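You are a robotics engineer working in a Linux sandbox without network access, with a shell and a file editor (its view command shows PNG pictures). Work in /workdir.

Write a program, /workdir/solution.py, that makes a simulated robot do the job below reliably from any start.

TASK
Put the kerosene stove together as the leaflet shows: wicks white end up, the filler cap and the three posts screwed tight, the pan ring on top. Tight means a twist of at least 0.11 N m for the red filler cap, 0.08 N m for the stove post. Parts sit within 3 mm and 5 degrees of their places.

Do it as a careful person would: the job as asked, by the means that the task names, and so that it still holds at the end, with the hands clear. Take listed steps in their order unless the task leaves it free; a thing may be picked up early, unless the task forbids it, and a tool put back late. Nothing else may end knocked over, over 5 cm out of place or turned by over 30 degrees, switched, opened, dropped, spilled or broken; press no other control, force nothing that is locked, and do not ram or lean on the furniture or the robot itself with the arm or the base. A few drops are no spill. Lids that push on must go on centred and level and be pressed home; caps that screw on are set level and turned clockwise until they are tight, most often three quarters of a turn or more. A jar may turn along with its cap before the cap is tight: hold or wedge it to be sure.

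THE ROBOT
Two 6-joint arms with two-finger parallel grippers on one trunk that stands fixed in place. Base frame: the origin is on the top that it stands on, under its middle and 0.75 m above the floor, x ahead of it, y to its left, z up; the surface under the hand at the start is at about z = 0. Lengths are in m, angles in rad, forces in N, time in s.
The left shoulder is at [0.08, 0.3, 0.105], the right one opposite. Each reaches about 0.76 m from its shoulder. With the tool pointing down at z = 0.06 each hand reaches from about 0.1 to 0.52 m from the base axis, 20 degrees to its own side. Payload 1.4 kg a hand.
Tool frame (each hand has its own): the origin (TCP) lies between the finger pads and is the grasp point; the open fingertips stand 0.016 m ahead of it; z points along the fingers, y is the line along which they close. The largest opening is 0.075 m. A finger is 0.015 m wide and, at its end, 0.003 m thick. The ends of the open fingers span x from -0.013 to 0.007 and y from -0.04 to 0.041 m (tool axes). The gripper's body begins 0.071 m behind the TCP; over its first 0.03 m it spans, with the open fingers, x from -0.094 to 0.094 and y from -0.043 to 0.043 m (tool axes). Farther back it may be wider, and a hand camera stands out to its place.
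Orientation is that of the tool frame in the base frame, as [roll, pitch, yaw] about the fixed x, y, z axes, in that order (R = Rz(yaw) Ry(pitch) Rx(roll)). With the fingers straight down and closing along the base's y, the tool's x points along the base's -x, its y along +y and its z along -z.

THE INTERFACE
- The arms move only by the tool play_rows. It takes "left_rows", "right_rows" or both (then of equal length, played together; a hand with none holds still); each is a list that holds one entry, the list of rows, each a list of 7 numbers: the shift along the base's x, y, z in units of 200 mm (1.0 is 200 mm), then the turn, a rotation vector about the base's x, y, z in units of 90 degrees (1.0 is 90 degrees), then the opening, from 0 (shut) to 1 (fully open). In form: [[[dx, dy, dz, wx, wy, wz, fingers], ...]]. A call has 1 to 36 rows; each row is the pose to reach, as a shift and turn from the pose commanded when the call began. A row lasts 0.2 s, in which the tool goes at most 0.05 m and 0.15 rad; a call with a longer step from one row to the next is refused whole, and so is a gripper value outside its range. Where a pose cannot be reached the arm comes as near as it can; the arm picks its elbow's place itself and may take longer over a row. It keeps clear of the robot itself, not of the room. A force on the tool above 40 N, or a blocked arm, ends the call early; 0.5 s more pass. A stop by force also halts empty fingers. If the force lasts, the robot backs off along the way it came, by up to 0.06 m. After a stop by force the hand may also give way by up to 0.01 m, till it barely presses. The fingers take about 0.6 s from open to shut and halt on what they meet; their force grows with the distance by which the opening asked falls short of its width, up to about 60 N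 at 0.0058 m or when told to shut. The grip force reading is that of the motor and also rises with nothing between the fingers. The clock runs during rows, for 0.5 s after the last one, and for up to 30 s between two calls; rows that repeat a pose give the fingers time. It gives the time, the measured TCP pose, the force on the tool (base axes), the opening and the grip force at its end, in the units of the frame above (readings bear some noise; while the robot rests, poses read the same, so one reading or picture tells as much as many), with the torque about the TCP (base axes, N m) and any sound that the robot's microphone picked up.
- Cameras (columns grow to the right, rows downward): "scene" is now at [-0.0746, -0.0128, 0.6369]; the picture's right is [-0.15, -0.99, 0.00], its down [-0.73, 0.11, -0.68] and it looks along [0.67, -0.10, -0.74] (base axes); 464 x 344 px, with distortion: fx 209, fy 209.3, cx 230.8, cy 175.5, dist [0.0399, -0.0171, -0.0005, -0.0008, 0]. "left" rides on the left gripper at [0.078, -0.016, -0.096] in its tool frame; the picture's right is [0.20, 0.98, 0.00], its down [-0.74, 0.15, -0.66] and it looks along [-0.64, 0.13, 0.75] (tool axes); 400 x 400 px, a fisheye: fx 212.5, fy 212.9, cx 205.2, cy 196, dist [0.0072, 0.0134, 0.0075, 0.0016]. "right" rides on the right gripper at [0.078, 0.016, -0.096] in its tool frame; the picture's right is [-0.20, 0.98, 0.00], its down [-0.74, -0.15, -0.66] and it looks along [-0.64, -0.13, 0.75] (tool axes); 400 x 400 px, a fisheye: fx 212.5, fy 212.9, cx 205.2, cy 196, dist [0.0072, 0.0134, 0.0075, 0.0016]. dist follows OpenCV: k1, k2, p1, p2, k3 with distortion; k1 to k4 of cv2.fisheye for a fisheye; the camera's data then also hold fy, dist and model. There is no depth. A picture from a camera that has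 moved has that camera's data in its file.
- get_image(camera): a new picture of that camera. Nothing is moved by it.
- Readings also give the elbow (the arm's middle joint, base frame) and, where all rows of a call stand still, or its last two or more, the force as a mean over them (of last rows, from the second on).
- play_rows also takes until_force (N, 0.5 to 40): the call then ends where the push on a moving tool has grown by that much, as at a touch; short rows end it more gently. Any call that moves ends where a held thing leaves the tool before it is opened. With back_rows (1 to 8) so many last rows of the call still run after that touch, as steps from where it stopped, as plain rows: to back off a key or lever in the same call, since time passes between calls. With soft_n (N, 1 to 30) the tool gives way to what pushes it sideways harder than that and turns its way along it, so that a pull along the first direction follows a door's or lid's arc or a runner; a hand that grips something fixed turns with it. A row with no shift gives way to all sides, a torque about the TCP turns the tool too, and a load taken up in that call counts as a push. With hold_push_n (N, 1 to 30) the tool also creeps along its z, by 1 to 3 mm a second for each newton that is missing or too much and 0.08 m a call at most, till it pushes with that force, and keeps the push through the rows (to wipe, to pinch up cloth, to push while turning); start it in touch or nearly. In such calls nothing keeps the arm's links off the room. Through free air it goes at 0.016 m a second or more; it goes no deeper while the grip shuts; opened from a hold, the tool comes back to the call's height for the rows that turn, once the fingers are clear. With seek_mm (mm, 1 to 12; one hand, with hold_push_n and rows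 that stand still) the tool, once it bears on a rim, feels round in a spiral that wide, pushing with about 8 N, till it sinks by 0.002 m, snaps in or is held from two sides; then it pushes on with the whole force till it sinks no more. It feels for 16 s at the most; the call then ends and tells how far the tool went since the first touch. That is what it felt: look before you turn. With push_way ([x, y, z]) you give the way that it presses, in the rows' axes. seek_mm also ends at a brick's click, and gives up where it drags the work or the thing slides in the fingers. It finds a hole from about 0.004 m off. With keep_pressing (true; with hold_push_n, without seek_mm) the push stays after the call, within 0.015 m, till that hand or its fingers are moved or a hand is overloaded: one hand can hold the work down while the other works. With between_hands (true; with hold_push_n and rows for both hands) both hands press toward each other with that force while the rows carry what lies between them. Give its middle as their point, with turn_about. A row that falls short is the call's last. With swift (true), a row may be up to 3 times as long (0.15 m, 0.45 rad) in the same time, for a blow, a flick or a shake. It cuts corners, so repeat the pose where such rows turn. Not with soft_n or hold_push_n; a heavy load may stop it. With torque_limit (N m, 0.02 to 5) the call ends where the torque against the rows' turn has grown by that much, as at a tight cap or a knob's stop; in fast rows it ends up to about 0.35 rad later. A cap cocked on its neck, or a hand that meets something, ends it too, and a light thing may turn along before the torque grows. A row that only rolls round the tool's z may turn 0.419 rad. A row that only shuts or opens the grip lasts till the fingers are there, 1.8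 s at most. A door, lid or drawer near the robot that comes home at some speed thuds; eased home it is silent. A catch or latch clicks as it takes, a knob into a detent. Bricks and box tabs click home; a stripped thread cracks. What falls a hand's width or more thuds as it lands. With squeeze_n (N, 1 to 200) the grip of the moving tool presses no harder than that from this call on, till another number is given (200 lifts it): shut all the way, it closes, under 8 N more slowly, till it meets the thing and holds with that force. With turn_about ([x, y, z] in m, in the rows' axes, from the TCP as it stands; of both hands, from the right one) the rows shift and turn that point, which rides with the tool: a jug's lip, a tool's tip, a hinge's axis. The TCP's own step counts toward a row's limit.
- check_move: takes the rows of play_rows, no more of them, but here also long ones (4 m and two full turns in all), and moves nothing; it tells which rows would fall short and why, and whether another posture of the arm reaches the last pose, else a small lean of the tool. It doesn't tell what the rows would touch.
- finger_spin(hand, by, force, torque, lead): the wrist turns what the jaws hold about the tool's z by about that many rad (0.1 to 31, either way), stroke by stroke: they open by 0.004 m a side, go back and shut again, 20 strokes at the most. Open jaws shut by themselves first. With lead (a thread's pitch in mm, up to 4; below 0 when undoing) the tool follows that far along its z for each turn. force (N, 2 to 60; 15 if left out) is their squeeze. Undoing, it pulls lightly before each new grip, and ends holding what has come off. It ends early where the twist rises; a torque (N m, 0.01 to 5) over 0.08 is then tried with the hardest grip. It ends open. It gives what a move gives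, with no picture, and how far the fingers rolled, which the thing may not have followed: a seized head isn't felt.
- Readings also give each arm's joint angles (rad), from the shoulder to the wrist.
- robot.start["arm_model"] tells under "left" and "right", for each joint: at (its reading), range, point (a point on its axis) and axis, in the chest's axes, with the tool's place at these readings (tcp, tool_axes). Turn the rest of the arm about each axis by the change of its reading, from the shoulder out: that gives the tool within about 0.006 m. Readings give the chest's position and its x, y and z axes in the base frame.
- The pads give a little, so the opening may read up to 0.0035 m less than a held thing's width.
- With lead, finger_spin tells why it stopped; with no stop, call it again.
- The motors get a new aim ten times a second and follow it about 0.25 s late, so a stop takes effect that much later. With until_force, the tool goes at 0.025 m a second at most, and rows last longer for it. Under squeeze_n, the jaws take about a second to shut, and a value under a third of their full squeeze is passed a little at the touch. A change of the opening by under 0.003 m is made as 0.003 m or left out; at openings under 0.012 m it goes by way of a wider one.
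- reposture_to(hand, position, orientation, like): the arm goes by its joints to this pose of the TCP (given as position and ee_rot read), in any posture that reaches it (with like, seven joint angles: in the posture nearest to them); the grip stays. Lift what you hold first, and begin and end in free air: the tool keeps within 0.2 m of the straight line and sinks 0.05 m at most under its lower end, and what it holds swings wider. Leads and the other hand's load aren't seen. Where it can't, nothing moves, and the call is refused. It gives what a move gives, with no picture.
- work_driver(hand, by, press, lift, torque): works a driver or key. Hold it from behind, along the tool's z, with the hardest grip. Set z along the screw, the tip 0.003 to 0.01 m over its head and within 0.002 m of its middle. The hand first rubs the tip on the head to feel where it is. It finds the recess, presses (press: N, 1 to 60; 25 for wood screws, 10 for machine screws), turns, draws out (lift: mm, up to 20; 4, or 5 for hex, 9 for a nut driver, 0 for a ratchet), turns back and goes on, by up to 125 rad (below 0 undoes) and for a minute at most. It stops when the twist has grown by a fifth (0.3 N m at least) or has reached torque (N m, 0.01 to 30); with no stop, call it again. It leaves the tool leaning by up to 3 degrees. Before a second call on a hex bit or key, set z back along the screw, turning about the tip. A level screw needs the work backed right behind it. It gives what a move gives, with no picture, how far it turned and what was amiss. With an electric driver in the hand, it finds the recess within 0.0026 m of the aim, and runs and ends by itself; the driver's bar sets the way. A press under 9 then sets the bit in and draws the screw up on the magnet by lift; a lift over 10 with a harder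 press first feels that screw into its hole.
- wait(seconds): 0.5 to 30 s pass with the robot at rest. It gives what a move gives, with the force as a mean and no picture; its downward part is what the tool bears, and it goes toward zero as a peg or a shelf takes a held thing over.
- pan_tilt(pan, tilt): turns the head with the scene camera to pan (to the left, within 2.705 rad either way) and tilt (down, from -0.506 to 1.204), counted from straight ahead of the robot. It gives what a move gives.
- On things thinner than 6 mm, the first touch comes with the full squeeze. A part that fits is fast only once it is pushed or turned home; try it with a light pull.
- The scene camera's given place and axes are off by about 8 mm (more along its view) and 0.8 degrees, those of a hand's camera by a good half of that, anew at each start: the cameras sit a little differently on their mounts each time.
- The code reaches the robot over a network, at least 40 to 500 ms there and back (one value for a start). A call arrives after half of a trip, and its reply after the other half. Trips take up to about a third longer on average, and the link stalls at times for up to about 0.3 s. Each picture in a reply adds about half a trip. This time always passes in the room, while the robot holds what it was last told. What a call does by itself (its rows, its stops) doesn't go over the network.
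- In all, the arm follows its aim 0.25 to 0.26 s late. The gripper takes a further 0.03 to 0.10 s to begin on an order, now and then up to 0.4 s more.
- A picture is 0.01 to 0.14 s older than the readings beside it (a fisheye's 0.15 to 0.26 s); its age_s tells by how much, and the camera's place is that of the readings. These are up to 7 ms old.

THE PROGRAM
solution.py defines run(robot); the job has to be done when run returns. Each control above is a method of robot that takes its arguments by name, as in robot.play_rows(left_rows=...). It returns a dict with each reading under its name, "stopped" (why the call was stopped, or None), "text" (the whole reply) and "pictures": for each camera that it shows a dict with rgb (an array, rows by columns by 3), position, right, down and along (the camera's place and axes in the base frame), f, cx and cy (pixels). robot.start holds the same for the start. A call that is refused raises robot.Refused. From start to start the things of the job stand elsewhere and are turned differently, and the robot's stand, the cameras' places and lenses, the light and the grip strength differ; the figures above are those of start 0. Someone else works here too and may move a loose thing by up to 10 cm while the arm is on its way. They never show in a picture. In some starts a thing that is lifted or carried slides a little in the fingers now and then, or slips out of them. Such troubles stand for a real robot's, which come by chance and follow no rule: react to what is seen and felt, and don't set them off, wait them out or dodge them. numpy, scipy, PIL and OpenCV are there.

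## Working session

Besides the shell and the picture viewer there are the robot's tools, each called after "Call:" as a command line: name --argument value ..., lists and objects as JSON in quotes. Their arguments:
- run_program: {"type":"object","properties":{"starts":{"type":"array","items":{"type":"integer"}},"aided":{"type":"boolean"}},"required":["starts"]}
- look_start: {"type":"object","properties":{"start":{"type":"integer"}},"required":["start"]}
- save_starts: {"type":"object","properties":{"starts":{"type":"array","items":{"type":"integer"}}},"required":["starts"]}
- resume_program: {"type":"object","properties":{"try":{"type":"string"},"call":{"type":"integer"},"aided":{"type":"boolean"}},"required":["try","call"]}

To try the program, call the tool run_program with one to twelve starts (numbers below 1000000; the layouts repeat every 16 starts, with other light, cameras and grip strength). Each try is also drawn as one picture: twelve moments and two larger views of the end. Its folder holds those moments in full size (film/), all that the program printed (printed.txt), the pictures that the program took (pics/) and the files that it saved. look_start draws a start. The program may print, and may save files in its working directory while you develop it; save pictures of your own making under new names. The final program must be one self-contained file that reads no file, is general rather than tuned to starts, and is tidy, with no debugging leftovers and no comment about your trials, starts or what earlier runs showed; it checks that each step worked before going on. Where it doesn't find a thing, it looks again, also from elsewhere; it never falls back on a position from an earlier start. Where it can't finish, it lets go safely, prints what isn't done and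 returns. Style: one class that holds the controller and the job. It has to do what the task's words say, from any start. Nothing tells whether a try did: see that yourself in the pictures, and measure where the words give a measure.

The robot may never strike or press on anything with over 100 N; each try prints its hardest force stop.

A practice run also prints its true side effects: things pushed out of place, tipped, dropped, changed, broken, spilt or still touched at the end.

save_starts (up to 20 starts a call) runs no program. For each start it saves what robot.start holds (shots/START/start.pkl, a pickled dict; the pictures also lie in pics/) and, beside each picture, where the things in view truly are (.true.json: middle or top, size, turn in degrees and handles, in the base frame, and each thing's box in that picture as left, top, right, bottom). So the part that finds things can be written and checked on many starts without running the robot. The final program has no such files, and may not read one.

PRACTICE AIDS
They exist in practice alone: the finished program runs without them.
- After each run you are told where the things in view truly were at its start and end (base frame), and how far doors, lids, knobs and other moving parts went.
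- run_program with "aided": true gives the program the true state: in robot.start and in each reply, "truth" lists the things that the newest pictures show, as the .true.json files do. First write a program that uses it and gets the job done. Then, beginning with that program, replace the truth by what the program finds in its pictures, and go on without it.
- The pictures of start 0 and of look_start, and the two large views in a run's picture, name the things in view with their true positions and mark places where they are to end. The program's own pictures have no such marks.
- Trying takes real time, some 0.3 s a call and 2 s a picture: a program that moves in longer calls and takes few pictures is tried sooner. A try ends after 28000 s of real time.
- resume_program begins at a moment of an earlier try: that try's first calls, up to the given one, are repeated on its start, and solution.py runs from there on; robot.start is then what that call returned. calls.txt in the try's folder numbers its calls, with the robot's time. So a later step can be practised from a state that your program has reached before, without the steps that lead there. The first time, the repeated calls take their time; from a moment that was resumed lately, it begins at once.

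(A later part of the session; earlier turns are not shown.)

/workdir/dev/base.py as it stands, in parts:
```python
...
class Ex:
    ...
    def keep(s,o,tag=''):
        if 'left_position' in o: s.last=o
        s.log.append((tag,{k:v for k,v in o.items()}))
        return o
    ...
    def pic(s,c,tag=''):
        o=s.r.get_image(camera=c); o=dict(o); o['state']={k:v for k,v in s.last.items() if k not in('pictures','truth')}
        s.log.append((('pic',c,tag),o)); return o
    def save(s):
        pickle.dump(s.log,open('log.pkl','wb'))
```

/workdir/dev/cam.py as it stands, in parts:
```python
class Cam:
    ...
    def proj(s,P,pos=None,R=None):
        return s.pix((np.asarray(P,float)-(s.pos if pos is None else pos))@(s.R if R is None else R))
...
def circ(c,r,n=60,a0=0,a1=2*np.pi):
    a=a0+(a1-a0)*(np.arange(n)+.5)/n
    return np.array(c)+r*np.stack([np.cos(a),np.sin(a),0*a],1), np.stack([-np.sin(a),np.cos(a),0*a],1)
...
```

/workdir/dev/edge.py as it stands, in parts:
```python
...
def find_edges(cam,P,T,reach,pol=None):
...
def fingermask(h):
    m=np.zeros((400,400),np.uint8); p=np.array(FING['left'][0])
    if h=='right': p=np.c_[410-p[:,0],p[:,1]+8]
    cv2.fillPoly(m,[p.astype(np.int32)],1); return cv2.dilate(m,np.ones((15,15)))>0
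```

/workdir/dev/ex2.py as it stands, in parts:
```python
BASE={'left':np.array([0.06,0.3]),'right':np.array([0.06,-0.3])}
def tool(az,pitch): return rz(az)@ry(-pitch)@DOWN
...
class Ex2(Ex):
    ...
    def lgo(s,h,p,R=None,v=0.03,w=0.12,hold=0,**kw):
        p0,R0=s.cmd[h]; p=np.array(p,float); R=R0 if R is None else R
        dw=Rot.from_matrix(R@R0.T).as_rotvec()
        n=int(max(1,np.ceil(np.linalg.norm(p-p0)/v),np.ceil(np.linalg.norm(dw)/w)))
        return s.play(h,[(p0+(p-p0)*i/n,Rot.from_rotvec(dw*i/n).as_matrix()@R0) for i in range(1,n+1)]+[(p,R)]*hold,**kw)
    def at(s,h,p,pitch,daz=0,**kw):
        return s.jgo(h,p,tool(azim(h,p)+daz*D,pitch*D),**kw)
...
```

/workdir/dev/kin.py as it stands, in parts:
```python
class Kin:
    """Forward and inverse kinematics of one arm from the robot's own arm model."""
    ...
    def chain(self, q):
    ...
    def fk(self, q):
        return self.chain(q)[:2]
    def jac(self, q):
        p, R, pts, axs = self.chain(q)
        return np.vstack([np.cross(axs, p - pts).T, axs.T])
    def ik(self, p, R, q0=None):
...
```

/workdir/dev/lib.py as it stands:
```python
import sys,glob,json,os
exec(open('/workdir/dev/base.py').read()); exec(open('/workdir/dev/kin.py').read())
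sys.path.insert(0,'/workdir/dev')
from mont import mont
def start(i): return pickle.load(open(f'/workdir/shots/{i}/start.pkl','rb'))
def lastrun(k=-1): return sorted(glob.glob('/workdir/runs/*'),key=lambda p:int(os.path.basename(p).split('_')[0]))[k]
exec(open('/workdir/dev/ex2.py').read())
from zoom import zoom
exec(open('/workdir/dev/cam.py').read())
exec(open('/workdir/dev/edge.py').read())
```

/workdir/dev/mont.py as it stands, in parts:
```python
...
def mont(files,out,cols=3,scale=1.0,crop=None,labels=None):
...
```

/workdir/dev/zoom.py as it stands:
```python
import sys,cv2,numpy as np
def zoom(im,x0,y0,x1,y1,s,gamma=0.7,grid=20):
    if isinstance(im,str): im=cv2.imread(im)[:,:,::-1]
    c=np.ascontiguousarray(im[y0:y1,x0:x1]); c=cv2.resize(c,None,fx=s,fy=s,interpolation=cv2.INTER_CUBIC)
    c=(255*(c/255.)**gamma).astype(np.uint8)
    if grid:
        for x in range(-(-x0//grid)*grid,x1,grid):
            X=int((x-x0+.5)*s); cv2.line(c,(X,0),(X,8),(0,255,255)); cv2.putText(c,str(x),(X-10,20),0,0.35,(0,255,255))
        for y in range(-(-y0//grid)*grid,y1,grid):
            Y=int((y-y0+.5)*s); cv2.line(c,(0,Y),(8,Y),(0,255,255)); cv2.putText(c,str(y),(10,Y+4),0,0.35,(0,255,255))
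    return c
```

```bash
cd /workdir
mkdir -p src; cat > src/a_geom.py <<'E'
import numpy as np
import cv2
from types import SimpleNamespace as Data

DEG = np.pi / 180
UP = np.array([0.0, 0.0, 1.0])


def unit(v):
    return v / (np.linalg.norm(v, axis=-1, keepdims=True) + 1e-12)


def turn(rotvec):
    return cv2.Rodrigues(np.asarray(rotvec, float))[0]


def turn_of(rot):
    return Rotation.from_matrix(rot).as_rotvec()


def polar(radius, angle, z=0.0):
    return np.array([radius * np.cos(angle), radius * np.sin(angle), z])


def make_view(picture):
    """A picture with its camera's place, and the edge maps used to match outlines."""
    axes = np.array([picture["right"], picture["down"], picture["along"]], float).T
    rgb = np.asarray(picture["rgb"], np.float32)
    view = Data(pos=np.array(picture["position"], float), rot=Rotation.from_matrix(axes).as_matrix(),
                focal=np.array([picture["f"], picture["fy"]]), centre=np.array([picture["cx"], picture["cy"]]),
                dist=np.array(picture["dist"]), fisheye=picture["model"] == "fisheye", rgb=rgb)
    view.smooth = cv2.GaussianBlur(rgb, (0, 0), 0.6)
    soft = np.sqrt(cv2.GaussianBlur(rgb, (0, 0), 0.8) + 8) * 20
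    gx, gy = cv2.Sobel(soft, cv2.CV_32F, 1, 0) / 8, cv2.Sobel(soft, cv2.CV_32F, 0, 1) / 8
    xx, yy, xy = (gx * gx).sum(2), (gy * gy).sum(2), (gx * gy).sum(2)
    view.grain = np.dstack([xx - yy, 2 * xy]) / (xx + yy + 40)[..., None]
    view.free = np.zeros(rgb.shape[:2], np.uint8)
    view.free[3:-3, 3:-3] = 1
    if view.fisheye:
        v, u = np.indices(view.free.shape)
        view.free[np.hypot(u - view.centre[0], v - view.centre[1]) > 1.07 * view.focal[0]] = 0
    return view


def to_pixels(view, local):
    k = view.dist
    if view.fisheye:
        r = np.hypot(local[..., 0], local[..., 1]) + 1e-12
        t = np.minimum(np.arctan2(r, local[..., 2]), 1.7)
        s = t * t
        flat = local[..., :2] * (t * (1 + s * (k[0] + s * (k[1] + s * (k[2] + s * k[3])))) / r)[..., None]
    else:
        depth = np.maximum(local[..., 2], 0.45 * np.hypot(local[..., 0], local[..., 1]) + 1e-6)
        x, y = local[..., 0] / depth, local[..., 1] / depth
        s = x * x + y * y
        g = 1 + s * (k[0] + s * (k[1] + s * k[4]))
        flat = np.stack([x * g + 2 * k[2] * x * y + k[3] * (s + 2 * x * x),
                         y * g + k[2] * (s + 2 * y * y) + 2 * k[3] * x * y], -1)
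    return flat * view.focal + view.centre


def project(view, points):
    return to_pixels(view, (np.asarray(points, float) - view.pos) @ view.rot)


def rays(view, pixels):
    """Unit directions in the base frame through these pixels."""
    flat = (np.asarray(pixels, float) - view.centre) / view.focal
    guess = flat.copy()
    for _ in range(10):
        if view.fisheye:
            t = np.linalg.norm(guess, axis=-1, keepdims=True) + 1e-12
            local = np.concatenate([guess * np.sin(t) / t, np.cos(t)], -1)
        else:
            local = np.concatenate([guess, np.ones_like(guess[..., :1])], -1)
        guess += 0.9 * (flat - (to_pixels(view, local) - view.centre) / view.focal)
    return unit(local) @ view.rot.T


def on_level(view, pixels, z):
    way = rays(view, pixels)
    return view.pos + way * ((z - view.pos[2]) / np.minimum(way[..., 2], -1e-3))[..., None]


def sample(image, pixels, how=cv2.INTER_LINEAR):
    grid = np.asarray(pixels, np.float32).reshape(-1, 2)
    count = len(grid)
    grid = np.vstack([grid, np.zeros((-count % 1024, 2), np.float32)]).reshape(-1, 1024, 2)
    values = cv2.remap(image, grid, None, how).reshape((-1,) + image.shape[2:])
    return values[:count].reshape(np.shape(pixels)[:-1] + image.shape[2:])
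E
sed -i 's/^from types import SimpleNamespace as Data/from types import SimpleNamespace as Data\nfrom scipy.spatial.transform import Rotation/' src/a_geom.py
cat > dev/g3.py <<'E'
# tank-only camera pose estimation (prototype) for arm error analysis
exec(open('/workdir/dev/lib.py').read()); exec(open('/workdir/src/a_geom.py').read())
def tank_model(eye):
    a=np.arctan2(eye[1],eye[0]); Z=lambda z:np.array([0,0,z]); M=[]
    M.append(circ(Z(.056),.1183,70)); M.append(circ(Z(.1),.068,60))
    M.append(circ(Z(.1),.058,14,a-.8,a+.8)); M.append(circ(Z(.107),.056,14,a-.8,a+.8))
    M.append(circ(Z(.107),.0527,24,a+1.2,a+2*np.pi-1.2)); M.append(circ(Z(.1),.0504,24,a+1.2,a+2*np.pi-1.2))
    M.append(circ(Z(.1),.0245,12,a-1.2,a+1.2)); M.append(circ(Z(.109),.0215,12,a-1.2,a+1.2))
    for i in range(6): M.append(circ(polar(.0365,i*60*D,.1),.0056,8))
    M.append(circ(polar(.097,np.pi,.072),.0115,14)); M.append(circ(polar(.097,np.pi,.072),.0087,14))
    for i in range(3): M.append(circ(polar(.09,i*120*D,.0636),.010,10))
    P=np.vstack([m[0] for m in M]); T=np.vstack([m[1] for m in M])
    t=(0.1-P[:,2])/(eye[2]-P[:,2]); X=P+(eye-P)*t[:,None]; vis=~((P[:,2]<.095)&(np.hypot(X[:,0],X[:,1])<.070))
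    return P[vis],T[vis]
def normals(v,P,T):
    uv=project(v,P); t=unit(project(v,P+1e-4*T)-uv); return uv,np.stack([-t[...,1],t[...,0]],-1)
def fit_tank(pic,h,C,R0=None,search=True):
    v=make_view(pic); v.free[fingermask(h)]=0; c=Cam(pic); p0,Rr=v.pos.copy(),v.rot.copy()
    P,T=tank_model(v.pos-C); P=P+C
    uv,n=normals(v,P,T); n2=np.stack([n[:,0]**2-n[:,1]**2,2*n[:,0]*n[:,1]],1)
    G=cv2.GaussianBlur(v.grain,(0,0),1.2)*v.free[...,None]
    g=np.arange(-8,8.1,0.5)*D; cand=[]
    L=(P-v.pos)@v.rot
    for dz in (-.012,0,.012):
        Lz=(P-v.pos-[0,0,dz])@v.rot
        Rs=Rot.from_rotvec([[a,b,0] for a in g for b in g]).as_matrix()
        sc=(sample(G,to_pixels(v,Lz@Rs))*n2).sum((1,2)); i=sc.argmax(); cand.append((sc[i],dz,Rs[i]))
    best=None
    for _,dz,Rk in cand:
        c.pos=p0+[0,0,dz]; c.R=Rr@Rk
        for reach in (6,4,4,3,3,2,2,1.5,1.5):
            v.pos,v.rot=c.pos,c.R
            P,T=tank_model(c.pos-C); P=P+C; e,n,ok=find_edges(c,P,T,reach); ok&=sample(v.free,e,cv2.INTER_NEAREST)>0
            uv=c.proj(P); gr=np.stack([((c.proj(P+1e-5*d)-uv)*n).sum(1)/1e-5 for d in np.eye(3)],1)
            J=-np.c_[gr,np.cross(P-c.pos,gr)][ok]; r=((uv-e)*n).sum(1)[ok]; x=np.zeros(6)
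            for k in range(5):
                w=1/(1+((r+J@x)/(0.25*reach))**2); H=(J.T*w)@J+np.diag([1e3]*3+[30]*3); x=-np.linalg.solve(H,(J.T*w)@r)
            c.pos=c.pos+x[:3]; c.R=turn(x[3:])@c.R
        s=(np.abs(r)<0.6).sum()
        if best is None or s>best[0]: best=(s,len(r),c.pos.copy(),c.R.copy(),np.linalg.inv(H)*0.3**2)
    return best
if __name__=='__main__':
  out={}
  for run in ('004_start2','004_start3','004_start5'):
    log=pickle.load(open('runs/'+run+'/log.pkl','rb')); out[run]=[]
    for tag,o in log:
        if tag[0]=='pic':
            h=tag[1]; pic=o['pictures'][h]; b=fit_tank(pic,h,np.array([.32,0,.009])); c=Cam(pic)
            out[run].append(dict(h=h,tag=tag[2],n=b[0],N=b[1],pos=b[2],R=b[3],cov=b[4],pos0=c.pos,R0=c.R,state=o['state']))
  pickle.dump(out,open('tmp/g3.pkl','wb'))
E
time python3 dev/g3.py; python3 - <<'E'
exec(open('dev/lib.py').read())
out=pickle.load(open('tmp/g3.pkl','rb'))
for run,L in out.items():
    for h in BASE:
        M=[d for d in L if d['h']==h]
        for j,d in enumerate(M):
            if (run=='004_start2' and h=='left' and (j<13 or j>18)) or j in (0,21,25):
                print(run[-1],h[0],d['tag'],d['n'],d['N'],((d['pos']-d['pos0'])*1000).round(1),(Rot.from_matrix(d['R']@d['R0'].T).as_rotvec()/D).round(2),(np.sqrt(np.diag(d['cov']))*1000).round(1))
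E
```

```text
2 l ('step', 0) 201 214 [1.1 0.7 1.3] [1.53 0.41 1.01] [0.2 0.2 0.1 0.9 0.9 1.4]
2 l ('step', 4) 191 209 [1.3 0.9 1.8] [1.45 0.37 1.07] [0.2 0.2 0.2 0.9 0.9 1.7]
2 l ('step', 8) 196 213 [1.6 0.3 1.6] [1.52 0.37 1.25] [0.2 0.2 0.2 0.9 1.  1.9]
2 l ('step', 12) 200 219 [1.6 0.7 1.3] [1.48 0.27 1.14] [0.2 0.2 0.2 0.8 1.  1.8]
2 l ('step', 8) 205 221 [ 0.  -0.8  1.3] [1.61 0.27 0.93] [0.2 0.2 0.2 0.9 1.  1.8]
2 l ('step', 4) 200 217 [-0.2 -1.   0.9] [1.73 0.26 0.99] [0.2 0.2 0.1 0.8 0.9 1.7]
2 l ('step', 0) 193 209 [-0.2 -1.2  0.9] [1.73 0.34 0.9 ] [0.2 0.2 0.1 0.8 0.9 1.8]
2 l ('step', -4) 186 201 [ 0.3 -0.8  0.6] [1.87 0.57 0.8 ] [0.2 0.2 0.2 0.9 1.  1.7]
2 l ('step', -8) 190 204 [-0.7 -1.6  1.1] [1.75 0.5  0.83] [0.2 0.2 0.1 0.9 0.9 1.7]
2 l ('step', -12) 185 195 [-0.2 -0.7  1.1] [1.62 0.58 0.94] [0.2 0.2 0.2 0.9 1.  1.8]
2 l ('step', -8) 180 198 [1.1 0.4 1.6] [1.6  0.59 1.17] [0.2 0.2 0.2 0.9 1.  1.8]
2 l ('step', -4) 184 200 [1.3 0.5 1.6] [1.55 0.51 1.19] [0.2 0.2 0.2 0.9 0.9 1.9]
2 l ('step', 0) 184 197 [1.4 0.9 1.1] [1.42 0.42 0.76] [0.2 0.2 0.2 0.9 1.  1.9]
2 l ('pose',) 220 233 [ 3.1  0.6 -0.8] [ 1.29 -0.14  0.8 ] [0.2 0.2 0.2 0.8 1.  0.9]
2 l ('pose',) 263 276 [-0.9 -0.6  2.3] [2.   0.3  1.16] [0.2 0.2 0.1 0.9 0.8 1. ]
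2 l ('pose',) 220 229 [-2.3  0.5  4. ] [2.39 0.9  1.08] [0.2 0.2 0.2 1.1 0.8 1.1]
2 l ('pose',) 118 123 [2.8 2.3 0.3] [1.24 0.45 0.51] [0.2 0.3 0.2 1.1 1.2 3.1]
2 l ('pose',) 64 66 [-0.4 -1.5  0.4] [1.51 1.4  1.6 ] [0.3 0.3 0.3 1.4 1.3 2.4]
2 l ('pose',) 144 179 [ 0.8 -1.1  2.8] [1.92 0.12 1.53] [0.4 0.2 0.3 1.2 1.  1.7]
2 l ('pose',) 205 219 [ 3.5  0.8 -1.1] [ 1.58 -0.45  0.63] [0.1 0.2 0.2 0.9 1.  0.8]
2 l ('pose',) 190 218 [-0.2 -1.7  1.2] [1.75 0.7  1.03] [0.3 0.3 0.2 1.1 1.1 1.8]
2 r ('step', 0) 189 216 [-3.2 -0.3 -4.8] [ 2.64 -4.06  2.77] [0.2 0.2 0.2 0.9 1.  1.8]
2 r ('pose',) 119 133 [-11.3  -1.   -1.1] [ 2.05 -2.63  2.75] [0.2 0.4 0.2 1.1 1.3 3.2]
2 r ('pose',) 201 221 [-9.6 -1.8 -6. ] [ 3.84 -2.84  3.64] [0.1 0.2 0.2 0.8 1.  0.9]
3 l ('step', 0) 230 241 [-8.3  4.5 -3.8] [-1.98 -0.4  -2.8 ] [0.2 0.2 0.1 0.8 0.8 1. ]
3 l ('pose',) 210 225 [-3.7  2.9 -5.3] [-2.48 -1.67 -2.69] [0.2 0.1 0.2 1.1 0.7 1. ]
3 l ('pose',) 204 216 [-10.7   2.4  -1.6] [-2.36  0.77 -2.32] [0.1 0.2 0.2 0.9 1.  0.9]
3 r ('step', 0) 215 236 [-6.   2.  -0.1] [ 1.29 -3.65  2.79] [0.2 0.2 0.2 0.9 1.  1.5]
3 r ('pose',) 131 136 [-12.5   3.8   1.9] [ 0.4  -2.51  2.58] [0.2 0.4 0.2 1.1 1.1 2.8]
3 r ('pose',) 224 236 [-10.9   3.   -2.2] [ 2.07 -2.89  3.05] [0.1 0.2 0.2 0.8 1.  0.8]
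5 l ('step', 0) 237 252 [10.3 15.   1.6] [ 2.64  1.49 -4.33] [0.2 0.1 0.1 0.8 0.7 0.9]
5 l ('pose',) 238 249 [12.9  9.2 -0.6] [ 1.63  0.23 -3.78] [0.2 0.1 0.2 1.  0.7 1. ]
5 l ('pose',) 198 212 [10.1 16.6  3.1] [ 2.22  2.34 -4.91] [0.2 0.2 0.2 1.  1.  0.9]
5 r ('step', 0) 204 218 [ 1.  -6.4 -2.8] [-1.44  4.14 -3.12] [0.2 0.2 0.1 0.9 0.9 0.9]
5 r ('pose',) 121 124 [ 5.4 -6.9 -5.4] [-0.64  3.92 -2.43] [0.2 0.3 0.1 1.1 1.2 3.4]
5 r ('pose',) 197 211 [ 5.8 -6.5 -2.1] [-2.53  3.09 -2.91] [0.2 0.2 0.2 0.9 1.1 0.8]
real	0m16.303s
user	0m15.523s
sys	0m1.456s
```

```bash
cd /workdir; cat > dev/g4.py <<'E'
exec(open('dev/lib.py').read())
from scipy.optimize import least_squares
out=pickle.load(open('tmp/g3.pkl','rb'))
for run,L in out.items():
    st=start(int(run.split('start')[1]))
    for h in BASE:
        K=Kin(st,h); M=[d for d in L if d['h']==h and d['n']>0.85*d['N']]
        mo=[]
        for d in M:
            s=d['state']; p=np.array(s[h+'_position']); R=Rot.from_euler('xyz',s[h+'_ee_rot']).as_matrix()
            d['qj']=np.array(s[h+'_joint angles'])[K.use]; d['p']=p; d['Rt']=R
            mo.append(np.r_[R.T@(d['pos0']-p),Rot.from_matrix(R.T@d['R0']).as_rotvec()])
        mo=np.array(mo); m=mo.mean(0); Rm=Rot.from_rotvec(m[3:]).as_matrix()
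        for d in M:
            Rt=d['R0']@Rm.T; d['q']=K.ik(d['pos0']-Rt@m[:3],Rt,d['qj'])[0]
        if run[-1]=='2': print(h,'mount',m,'sd',mo.std(0)*1000,'q-qj',(np.mean([d['q']-d['qj'] for d in M],0)*1000).round(1),(np.std([d['q']-d['qj'] for d in M],0)*1000).round(1))
        def grav(q):
            p,R,pts,ax=K.chain(q); cs=[(pts[1]+pts[2])/2,(pts[2]+pts[3])/2,pts[4],pts[5]*.6+p*.4]; ms=[1.2,1.0,.5,.7]; first=[1,2,3,5]
            return np.array([sum(mm*np.cross(c-pts[j],[0,0,-9.8])@ax[j] for c,mm,f in zip(cs,ms,first) if f>=j) for j in range(6)])
        for d in M:
            d['g']=grav(d['q']); d['tau']=K.jac(d['q']).T@np.r_[d['state'][h+'_ft_force'],d['state'][h+'_moment']]
        for name,use in (('mount',[6,7,8,9,10,11]),('joints',range(6)),('j+m',range(12)),('j+m+g',range(16)),('+back',range(22))):
            use=list(use)
            def res(y,raw=False):
                x=np.zeros(22); x[use]=y; r=[]
                for d in M:
                    p,R=K.fk(d['q']+x[:6]+np.r_[0,x[12:16],0]*d['g']+x[16:22]*np.tanh(d['tau']/np.array([.5,1,1,.3,.3,.05])))
                    pos=p+R@(m[:3]+x[6:9]); Rc=R@Rot.from_rotvec(x[9:12]).as_matrix()@Rm
                    e=np.r_[pos-d['pos'],Rot.from_matrix(Rc@d['R'].T).as_rotvec()]
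                    r.append(e if raw else e/np.array([.0005]*3+[.002]*3))
                return np.array(r) if raw else np.r_[np.ravel(r),(x/np.r_[[.05]*6,[.004]*3,[.008 if name!='mount' else .1]*3,[.01]*4,[.01]*6])]
            S=least_squares(res,np.zeros(len(use)),x_scale=.01); e=res(S.x,True)
            print(run[-1],h[0],name,'rms',(np.sqrt((e**2).mean(0))*1000).round(1), (S.x*1000).round(0).astype(int) if name in('j+m','+back') else '')
E
python3 dev/g4.py
```

```text
left mount [ 0.0775 -0.0164 -0.0959 -0.5988 -0.4889  1.3025] sd [0.2165 0.387  0.2855 1.1128 2.0661 1.6419] q-qj [-0.5  0.4 -1.1  0.8 -0.3 -0.2] [1.  1.  1.6 1.1 1.2 2.5]
2 l mount rms [1.2 0.9 0.9 4.4 9.  3.6] 
2 l joints rms [0.9 1.1 0.9 3.5 3.3 3.3] 
2 l j+m rms [0.7 0.8 0.4 2.2 3.2 3.2] [ 3 -2 14  9 31 13 -5  1 -1  9  6  0]
2 l j+m+g rms [0.6 0.9 0.4 2.  2.2 3.1] 
2 l +back rms [0.4 0.7 0.4 1.8 2.1 3.1] [ 3  3 14  9 30 13 -4  1 -1  9  2  0  0 -2 12 33  4 -1 -1  0 -2  2]
right mount [ 0.0781  0.0159 -0.0969 -0.5135 -0.6316  1.6903] sd [0.2472 0.2817 0.2133 1.6619 1.764  1.4682] q-qj [-0.2  0.8 -1.9  0.9  0.2  0.3] [0.7 1.  1.5 0.9 1.4 2. ]
2 r mount rms [ 3.   2.6  1.3 16.9 17.3  5.5] 
2 r joints rms [1.7 1.5 1.  3.8 3.8 4.5] 
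2 r j+m rms [1.  1.7 0.7 4.2 1.8 4.3] [  29  -57   73 -100   -4  -27    4   -2    0   14    4    1]
2 r j+m+g rms [1.  1.5 0.5 2.7 2.2 4.1] 
2 r +back rms [0.8 1.2 0.4 2.  2.6 4.1] [ 29 -58  63 -97  -8 -27   7  -3   3  19   1   1   2  -5  31  24   5  -1   1  -1  -6   4]
3 l mount rms [ 1.   1.5  1.1  5.9 13.7  2.8] 
3 l joints rms [0.9 1.9 0.9 4.  4.4 2.4] 
3 l j+m rms [0.6 0.8 0.4 2.9 1.7 2.2] [  0 -34  51 -48 -47 -36   6  -5  -1 -10   4   3]
3 l j+m+g rms [0.6 0.8 0.3 2.2 1.4 2.2] 
3 l +back rms [0.6 0.7 0.3 1.9 1.5 2. ] [  0 -42  66 -55 -48 -36   7  -5  -1 -11   3   3   2  -5  17  12   3  -2   1  -1  -1   0]
3 r mount rms [ 3.1  2.3  1.  13.5 11.   2.9] 
3 r joints rms [1.3 1.7 0.7 4.8 3.6 2.9] 
3 r j+m rms [1.  1.3 0.4 3.8 1.5 2.8] [ 33 -35  51 -75  10 -27   2   1  -5  14   1  -1]
3 r j+m+g rms [1.1 1.2 0.3 2.5 2.1 2.8] 
3 r +back rms [0.9 1.  0.3 2.2 2.  2.7] [ 35 -45  52 -77  10 -26   3   1  -4  15  -1  -1   2  -2  16  16   6  -1   1  -1  -6   1]
5 l mount rms [ 4.4  4.2  0.6 10.7  6.3 58.1] 
5 l joints rms [ 4.7  4.1  0.6  3.9  3.  58.4] 
5 l j+m rms [ 4.3  4.   0.6  4.5  2.1 58.3] [-12  19  29 -13 -16 -55   0   4 -14  -6  18  -1]
5 l j+m+g rms [ 4.3  4.   0.6  4.6  2.7 58.1] 
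5 l +back rms [ 4.9  4.6  0.6  5.3  3.1 54.5] [-16  23 118 -47 -15 -56  -1   3 -21  -4  20   0  -1 -13   6 -48  16  -4   2   0  12  -8]
5 r mount rms [ 4.3  1.1  0.7 16.  11.7 37.2] 
5 r joints rms [ 4.4  2.1  0.8  4.5  5.5 38.1] 
5 r j+m rms [ 4.1  1.4  0.6  4.4  4.7 37.4] [ -8  17  36   7  -5  42  -2  -9  -7 -13  10   5]
5 r j+m+g rms [ 3.8  1.2  1.1  5.8  6.5 35.1] 
5 r +back rms [ 3.7  1.2  1.1  5.2  5.9 33.7] [  -4  -61  212  -42   -3   44   -3  -10  -17  -14   25    6   10  -27   -6 -157   10    0   -3    1   -1   -7]
```

```bash
cd /workdir
cat > dev/e4.py <<'E'
def run(robot):
    e=Ex2(robot)
    L,R='left','right'
    e.lgo(L,[0.398,0.294,0.18],tool(0,15*D)); e.lgo(R,[0.398,-0.294,0.18],tool(0,15*D))
    for h,sg in ((L,1),(R,-1)):
        e.at(h,[0.36,0.18*sg,0.22],25)
        for p,pit,daz in (([0.34,0,0.19],25,0),([0.30,0.04*sg,0.2],20,30),([0.30,0.04*sg,0.2],20,-30),([0.38,0.0,0.22],35,-40),([0.38,0.0,0.22],35,40),([0.25,0.0,0.16],10,30*sg),([0.33,0.0,0.28],35,0)):
            if e.at(h,p,pit,daz,hold=1) is not None: e.pic(h,('pose',))
        e.at(h,[0.45,0.12*sg,0.25],35); e.at(h,[0.5,0.04*sg,0.21],36,30*sg)
        for g in (1,.6,.3,.13,0):
            e.lgo(h,e.cmd[h][0],g=g,hold=4); e.pic(h,('gap',g))
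        e.at(h,[0.45,0.12*sg,0.25],35,g=1)
        e.at(h,[0.30,0.2*sg,0.24],25)
    e.at(L,[0.36,0.03,0.22],25,g=0.4)
    for p,pit,daz in (([0.29,-0.05,0.26],35,0),([0.28,-0.04,0.29],42,0),([0.35,-0.09,0.28],42,45),([0.25,0.0,0.28],42,-30)):
        if e.at(R,p,pit,daz,hold=1) is not None: e.pic(R,('other',))
    e.at(R,[0.30,-0.2,0.24],25)
    e.save()
E
cat dev/base.py dev/kin.py dev/ex2.py dev/e4.py > solution.py
```

```text
(no output)
```

Call:
run_program --starts '[2]' --aided true

```text
start 2: the program ran to its end; ended at 85 s after 68 calls; force stops 0; side effects: none; picture: runs/005_start2/film.png
truly, at the start (base frame, m): stove tank middle [0.32, 0.0, 0.064], turned -90.0 degrees; wick tube middle [0.26, 0.17, 0.066], turned -90.0 degrees; wick tube middle [0.26, 0.212, 0.066], turned -90.0 degrees; wick tube middle [0.26, 0.38, 0.066], turned -90.0 degrees; wick tube middle [0.26, 0.254, 0.066], turned -90.0 degrees; wick tube middle [0.26, 0.296, 0.066], turned -90.0 degrees; wide pierced sleeve middle [0.27, -0.355, 0.052], turned 0.0 degrees; wick tube middle [0.26, 0.338, 0.066], turned -90.0 degrees; narrow pierced sleeve middle [0.255, -0.245, 0.052], turned 0.0 degrees; black pan ring middle [0.44, -0.275, 0.02], turned -90.0 degrees; heat shield middle [0.385, 0.32, 0.056], turned 0.0 degrees; flame spreader middle [0.23, -0.165, 0.022], turned 0.0 degrees; red filler cap middle [0.365, 0.185, 0.017], turned 0.0 degrees; stove post middle [0.487, 0.08, 0.085], turned -90.0 degrees; stove post middle [0.487, 0.0, 0.085], turned -90.0 degrees; stove post middle [0.487, -0.08, 0.085], turned -90.0 degrees
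truly, at the end (base frame, m): stove tank middle [0.32, 0.0, 0.064], turned -90.0 degrees; wick tube middle [0.26, 0.17, 0.066], turned -90.0 degrees; wick tube middle [0.26, 0.212, 0.066], turned -90.0 degrees; wick tube middle [0.26, 0.38, 0.066], turned -90.0 degrees; wick tube middle [0.26, 0.254, 0.066], turned -90.0 degrees; wick tube middle [0.26, 0.296, 0.066], turned -90.0 degrees; wide pierced sleeve middle [0.27, -0.355, 0.052], turned 0.0 degrees; wick tube middle [0.26, 0.338, 0.066], turned -90.0 degrees; narrow pierced sleeve middle [0.255, -0.245, 0.052], turned 0.0 degrees; black pan ring middle [0.44, -0.275, 0.02], turned -90.0 degrees; heat shield middle [0.385, 0.32, 0.056], turned 0.0 degrees; flame spreader middle [0.23, -0.165, 0.022], turned 0.0 degrees; red filler cap middle [0.365, 0.185, 0.017], turned 0.0 degrees; stove post middle [0.487, 0.08, 0.085], turned -90.0 degrees; stove post middle [0.487, 0.0, 0.085], turned -90.0 degrees; stove post middle [0.487, -0.08, 0.085], turned -90.0 degrees
UNREACHABLE left [0.5  0.04 0.21] -9 [0.6013 0.7905 0.4291 1.3789 1.9046 0.4975]
UNREACHABLE right [ 0.5  -0.04  0.21] -9 [0.6016 0.8681 0.2704 1.4602 1.9047 0.4979]
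```

```bash
cd /workdir; python3 - <<'E'
exec(open('dev/lib.py').read())
log=pickle.load(open(lastrun()+'/log.pkl','rb'))
pics=[(t,o) for t,o in log if t[0]=='pic']
print([o['state'][t[1]+'_finger_gap'] for t,o in pics if t[2][0]=='gap'])
mont([zoom(o['pictures'][t[1]]['rgb'][::-1,::-1],0,60,400,400,2,0.55,0) for t,o in pics if t[2][0]=='other'],'tmp/a.png',2)
mont([zoom(o['pictures'][t[1]]['rgb'],50,130,350,340,3,0.55) for t,o in pics if t[2][0]=='gap' and t[1]=='left' and t[2][1] in (1,.6,.13,0)],'tmp/b.png',2)
E
```

```text
[0.0751, 0.0451, 0.023, 0.01, 0.0, 0.0751, 0.0451, 0.023, 0.01, 0.0]
```

View /workdir/tmp/a.png

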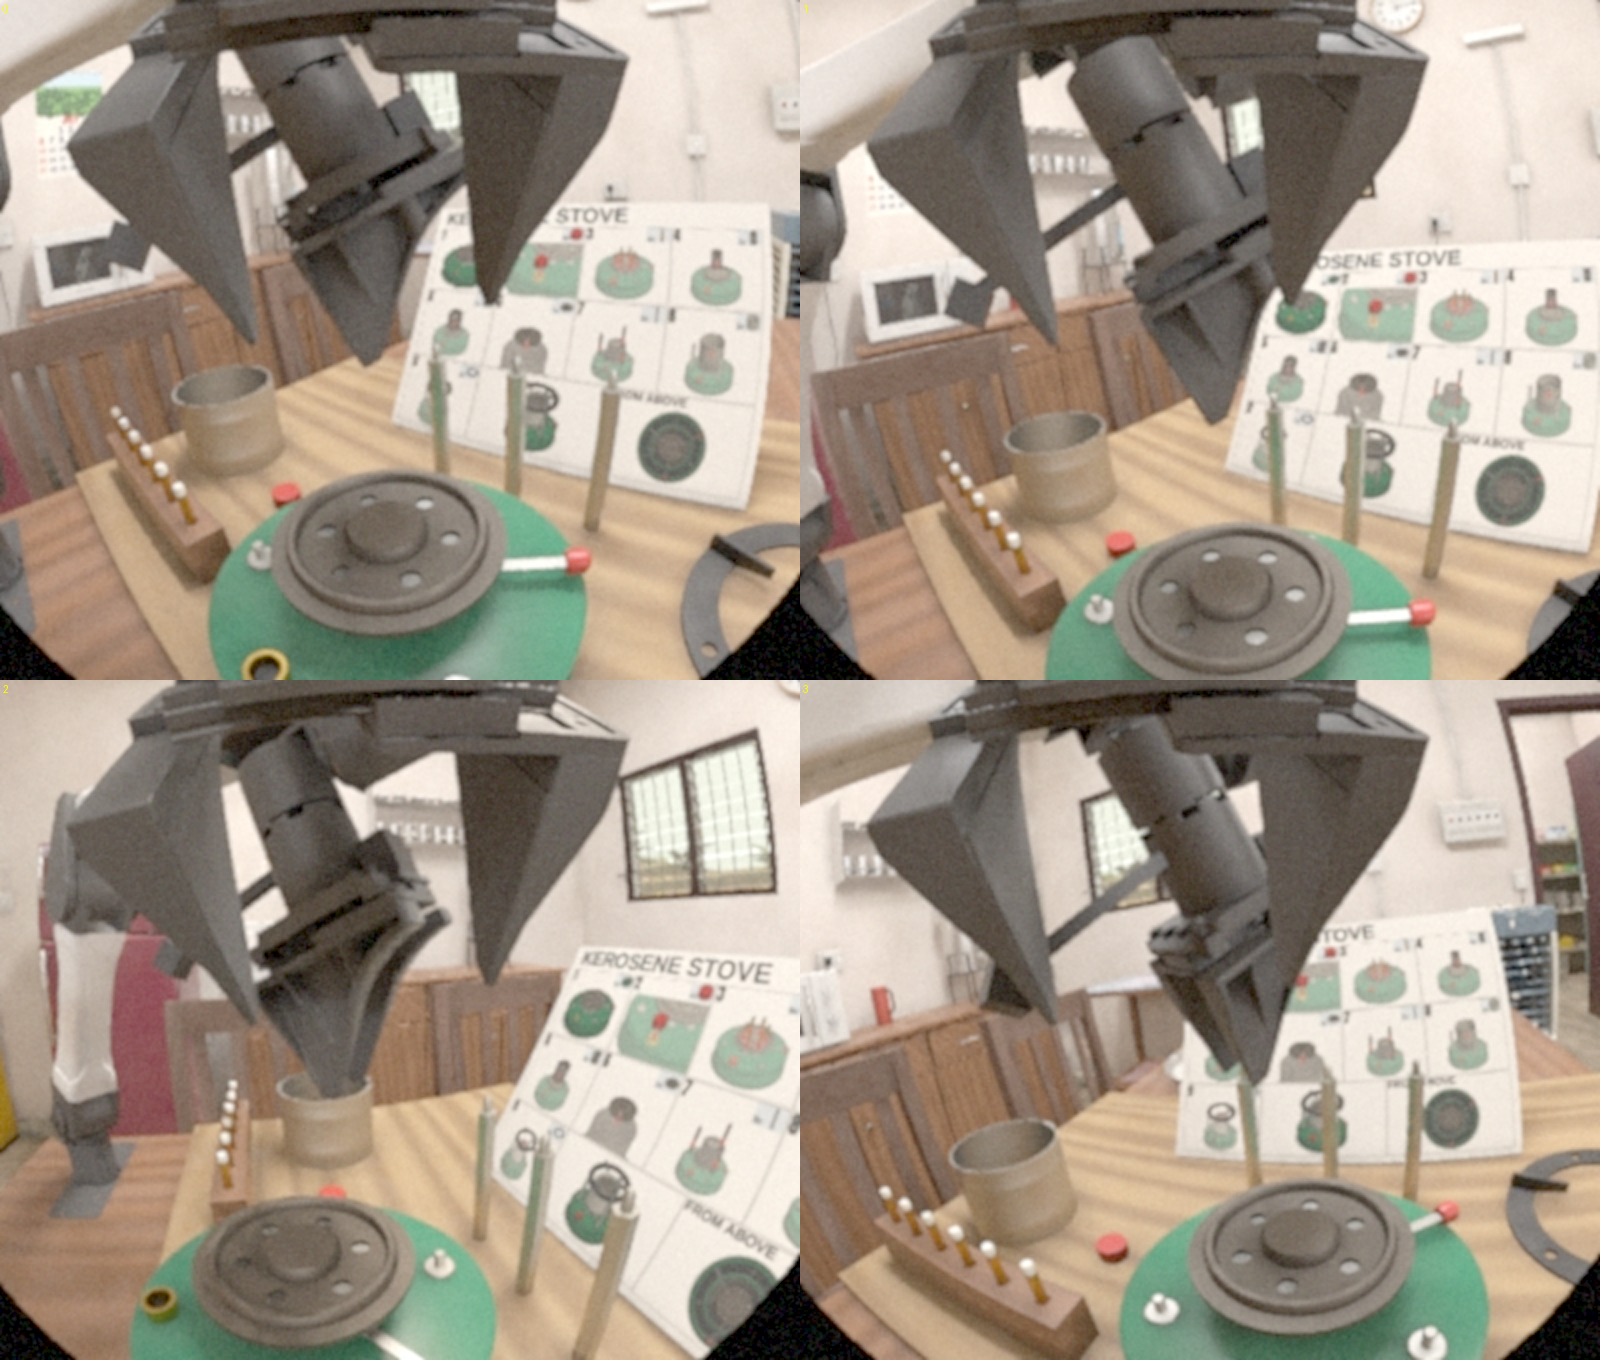

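View /workdir/tmp/b.png

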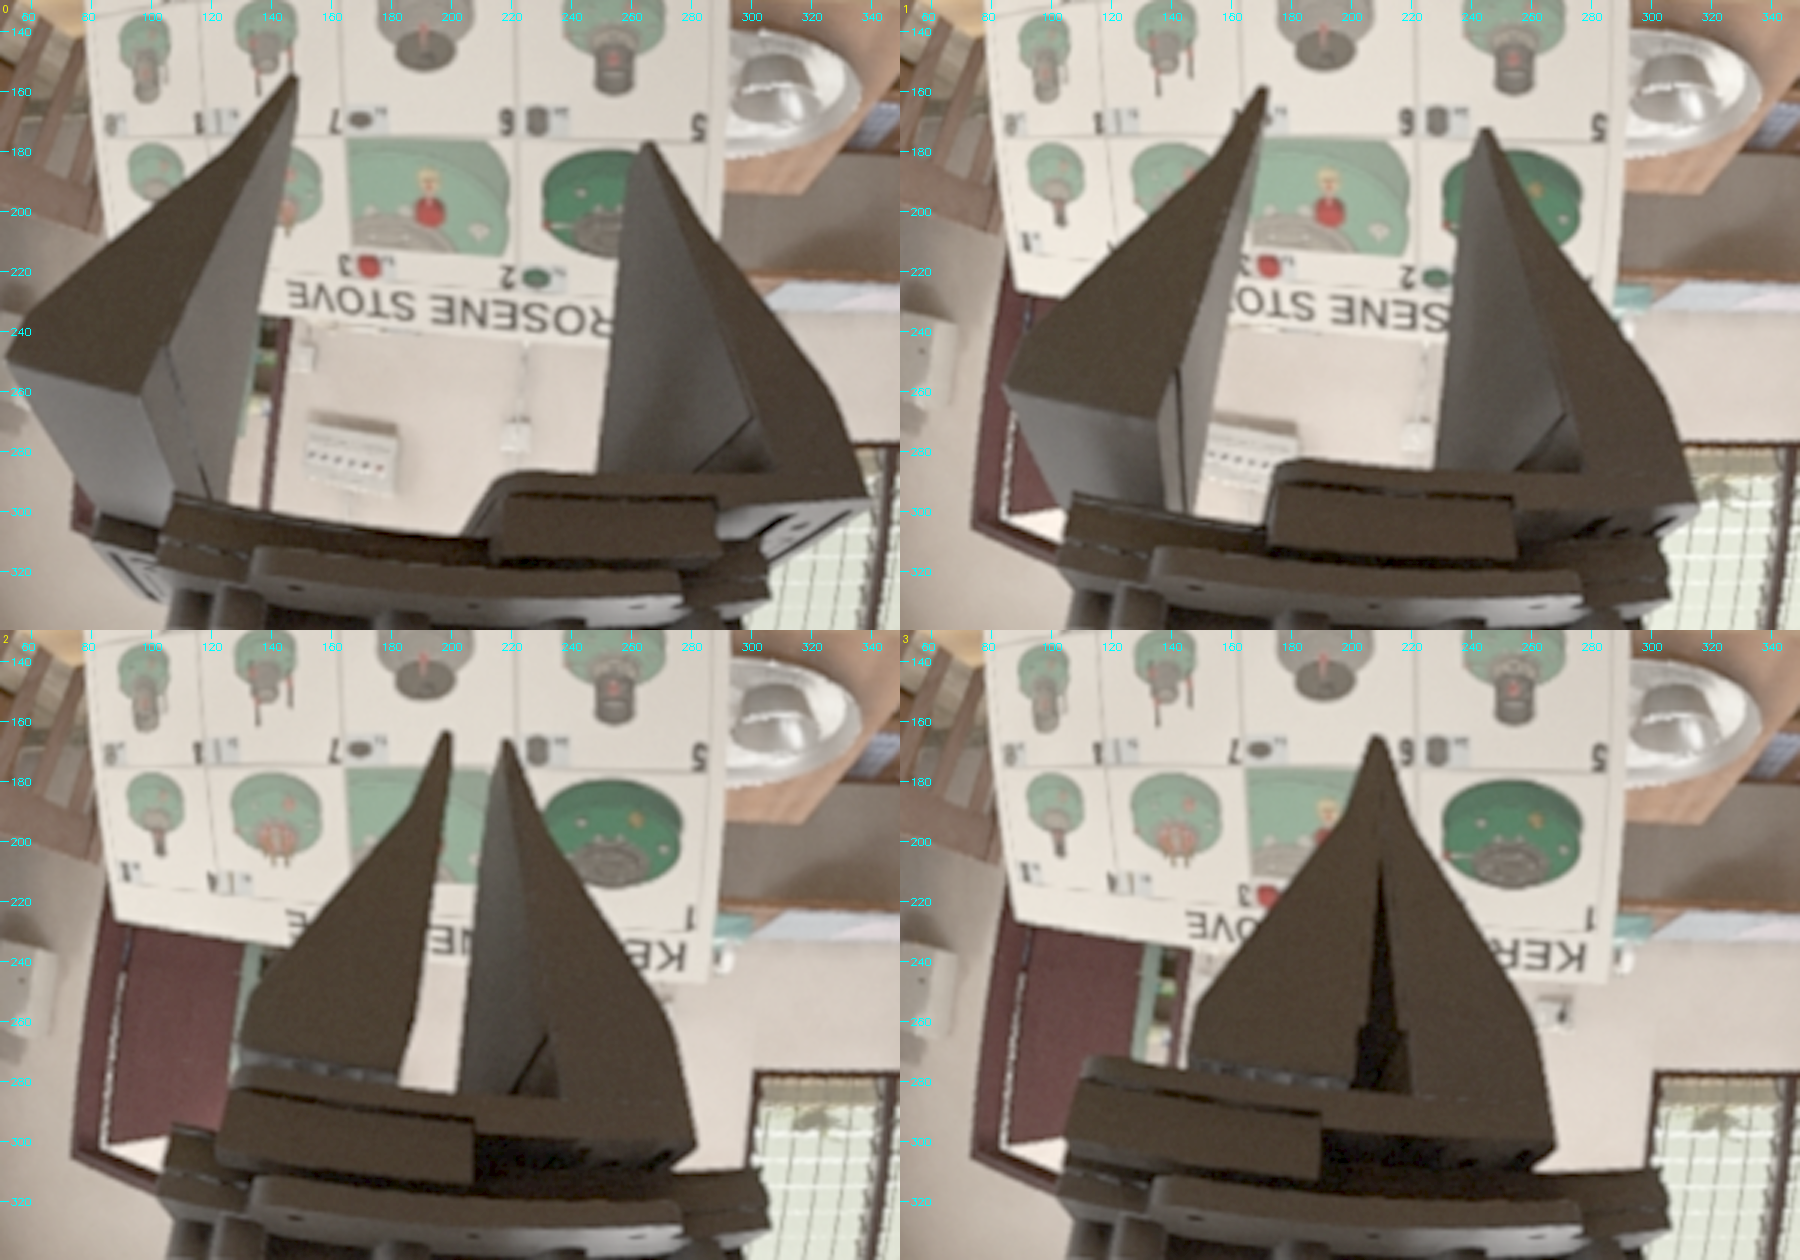

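```bash
cd /workdir; cat > dev/g5.py <<'E'
__name__='x'
exec(open('dev/g3.py').read())
from scipy.optimize import least_squares
log=pickle.load(open('runs/005_start2/log.pkl','rb')); st=start(2)
pics=[(t,o) for t,o in log if t[0]=='pic']
def nominal(h):
    s=1 if h=='left' else -1
    A=np.array([[0.20*s,0.98,0],[-0.74,0.15*s,-0.66],[-0.64,0.13*s,0.75]]).T
    return np.array([.078,-.016*s,-.096]),Rot.from_matrix(A).as_matrix()
cal={}
for h in BASE:
    K=Kin(st,h); M=[]; mo=[]
    for t,o in pics:
        if t[1]!=h: continue
        pic=o['pictures'][h]; c=Cam(pic); s=o['state']; p=np.array(s[h+'_position']); R=Rot.from_euler('xyz',s[h+'_ee_rot']).as_matrix()
        mo.append(np.r_[R.T@(c.pos-p),Rot.from_matrix(R.T@c.R).as_rotvec()])
        if t[2][0] in('pose','other'):
            b=fit_tank(pic,h,np.array([.32,0,.009])); M.append((b,c,np.array(s[h+'_joint angles'])[K.use],pic))
    m=np.mean(mo,0); Rm=turn(m[3:]); print(h,m,Rm.T.round(4).tolist())
    qs=[K.ik(c.pos-c.R@Rm.T@m[:3],c.R@Rm.T,q)[0] for b,c,q,_ in M]
    def res(x):
        r=[]
        for (b,c,_,_),q in zip(M,qs):
            p,R=K.fk(q+x[:6]); r+=list((p+R@(m[:3]+x[6:9])-b[2])/.0007)+list(turn_of(R@turn(x[9:])@Rm@b[3].T)/.003)
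        return np.r_[r,x/np.r_[[.05]*6,[.004]*3,[.008]*3]]
    S=least_squares(res,np.zeros(12),x_scale=.01,loss='soft_l1'); print((S.x*1000).round(1),np.std(S.fun))
    cal[h]=(K,m,Rm,S.x,M)
K,m,Rm,x,_=cal['left']
gp={t[2][1]:o for t,o in pics if t[2][0]=='gap' and t[1]=='left'}
c=Cam(gp[1]['pictures']['left']); c.pos=m[:3]+x[6:9]; c.R=turn(x[9:])@Rm
def px(X,Y): return np.array([50+(X%900)/3-.5,130+(Y%630)/3-.5])
V={'A tip':(-1,[(295,75),(1263,86),(447,731)]),'B tip':(1,[(648,142),(1485,128),(506,739)]),'B tipfar':(1,[(629,167),(1470,152),(493,763)]),'A corner out':(-1,[(7,356),(1004,388),(238,1050)]),'A corner in':(-1,[(137,395),(1158,419),(405,1062)]),'A knee':(-1,[(225,152),(1213,160),(409,805)]),'A bend':(-1,[(22,322),(1014,350),(251,992)]),'B base out':(1,[(868,498),(1698,505),(696,1145)]),'B bend':(1,[(822,380),(1657,380),(668,1015)]),'B knee':(1,[(700,230),(1530,215),(545,822)])}
for n,(s,L) in V.items():
    S=least_squares(lambda p:np.ravel([c.proj(p+[0,s*g/2,0])-px(*q) for g,q in zip((.0751,.0451,.01),L)]),np.zeros(3)); print(n,(S.x*1000).round(1),S.fun.round(1))
# side view on the plane of the near finger
t,o=[p for p in pics if p[0][2][0]=='other'][1]; s=o['state']
b=[mm for mm in cal['right'][4] if mm[3] is o['pictures']['right']][0][0]
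cr=Cam(o['pictures']['right']); cr.pos,cr.R=b[2],b[3]
q=K.ik(np.array(s['left_position']),Rot.from_euler('xyz',s['left_ee_rot']).as_matrix())[0]; p,R=K.fk(q+x[:6])
xs=np.arange(-.12,.12,.0003); zs=np.arange(-.17,.03,.0003); X,Z=np.meshgrid(xs,zs)
uv=cr.proj(p+np.stack([X,0*X-.015,Z],-1)@R.T).astype(np.float32); im=cv2.remap(cr.rgb,uv,None,cv2.INTER_CUBIC); im=(255*(im/255.)**.55).astype(np.uint8)
for a in range(-12,12,2):
    cv2.line(im,(int((a/100+.12)/.0003),0),(int((a/100+.12)/.0003),999),(0,255,255) if a else (255,0,0)); cv2.putText(im,str(a*10),(int((a/100+.12)/.0003),12),0,.4,(255,255,0))
for a in range(-16,3,2):
    cv2.line(im,(0,int((a/100+.17)/.0003)),(999,int((a/100+.17)/.0003)),(0,255,255) if a else (255,0,0)); cv2.putText(im,str(a*10),(0,int((a/100+.17)/.0003)),0,.4,(255,255,0))
mont([im],'tmp/a.png',1)
pickle.dump((c.pos,c.R),open('tmp/mount2.pkl','wb'))
E
python3 dev/g5.py
```

```text
left [ 0.0777 -0.0165 -0.0959 -0.5985 -0.4885  1.3027] [[0.2036, 0.9791, 0.0012], [-0.7385, 0.1544, -0.6564], [-0.6428, 0.1327, 0.7544]]
[ 2.3 -3.2 18.8  5.2 32.9 13.5 -5.3  0.2 -2.1 10.4  5.9 -0.2] 1.1892449661239273
right [ 0.0781  0.0159 -0.0967 -0.514  -0.6317  1.6898] [[-0.2027, 0.9792, 0.0002], [-0.7393, -0.1529, -0.6558], [-0.6422, -0.1331, 0.7549]]
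[ 24.3 -40.7  32.4 -77.2  -5.6 -31.7   8.1   0.9   1.5  15.8   6.1  -0.9] 2.5442745608942006
A tip [ 2.2 -2.3 16.2] [-0.2  0.1  0.4  0.1 -0.1 -0.2]
B tip [ 3.3  0.1 14.2] [ 0.2 -0.6 -0.  -0.3 -0.1  0.9]
B tipfar [-5.1 -0.7 16.3] [ 0.5 -1.3 -0.3 -0.2 -0.1  1.4]
A corner out [  2.9 -25.2 -61.9] [-0.6  1.5  0.3 -0.3  0.1 -1.2]
A corner in [  4.5  -5.1 -62.3] [ 0.5 -1.2 -0.2 -1.  -0.1  2.3]
A knee [  3.1  -7.9 -12.4] [ 0.8 -1.4 -1.   0.4  0.3  0.9]
A bend [  4.2 -25.2 -56. ] [-0.4 -0.8  1.5 -2.1 -0.9  2.9]
B base out [ -0.2  24.8 -67.7] [ 0.3  1.  -0.2  0.6  0.1 -1.4]
B bend [ -3.8  27.  -42.9] [-0.1  2.  -0.   1.   0.2 -2.7]
B knee [ 1.6  6.7 -9.9] [ 0.  -1.6  0.5 -0.6 -0.5  2.1]
```

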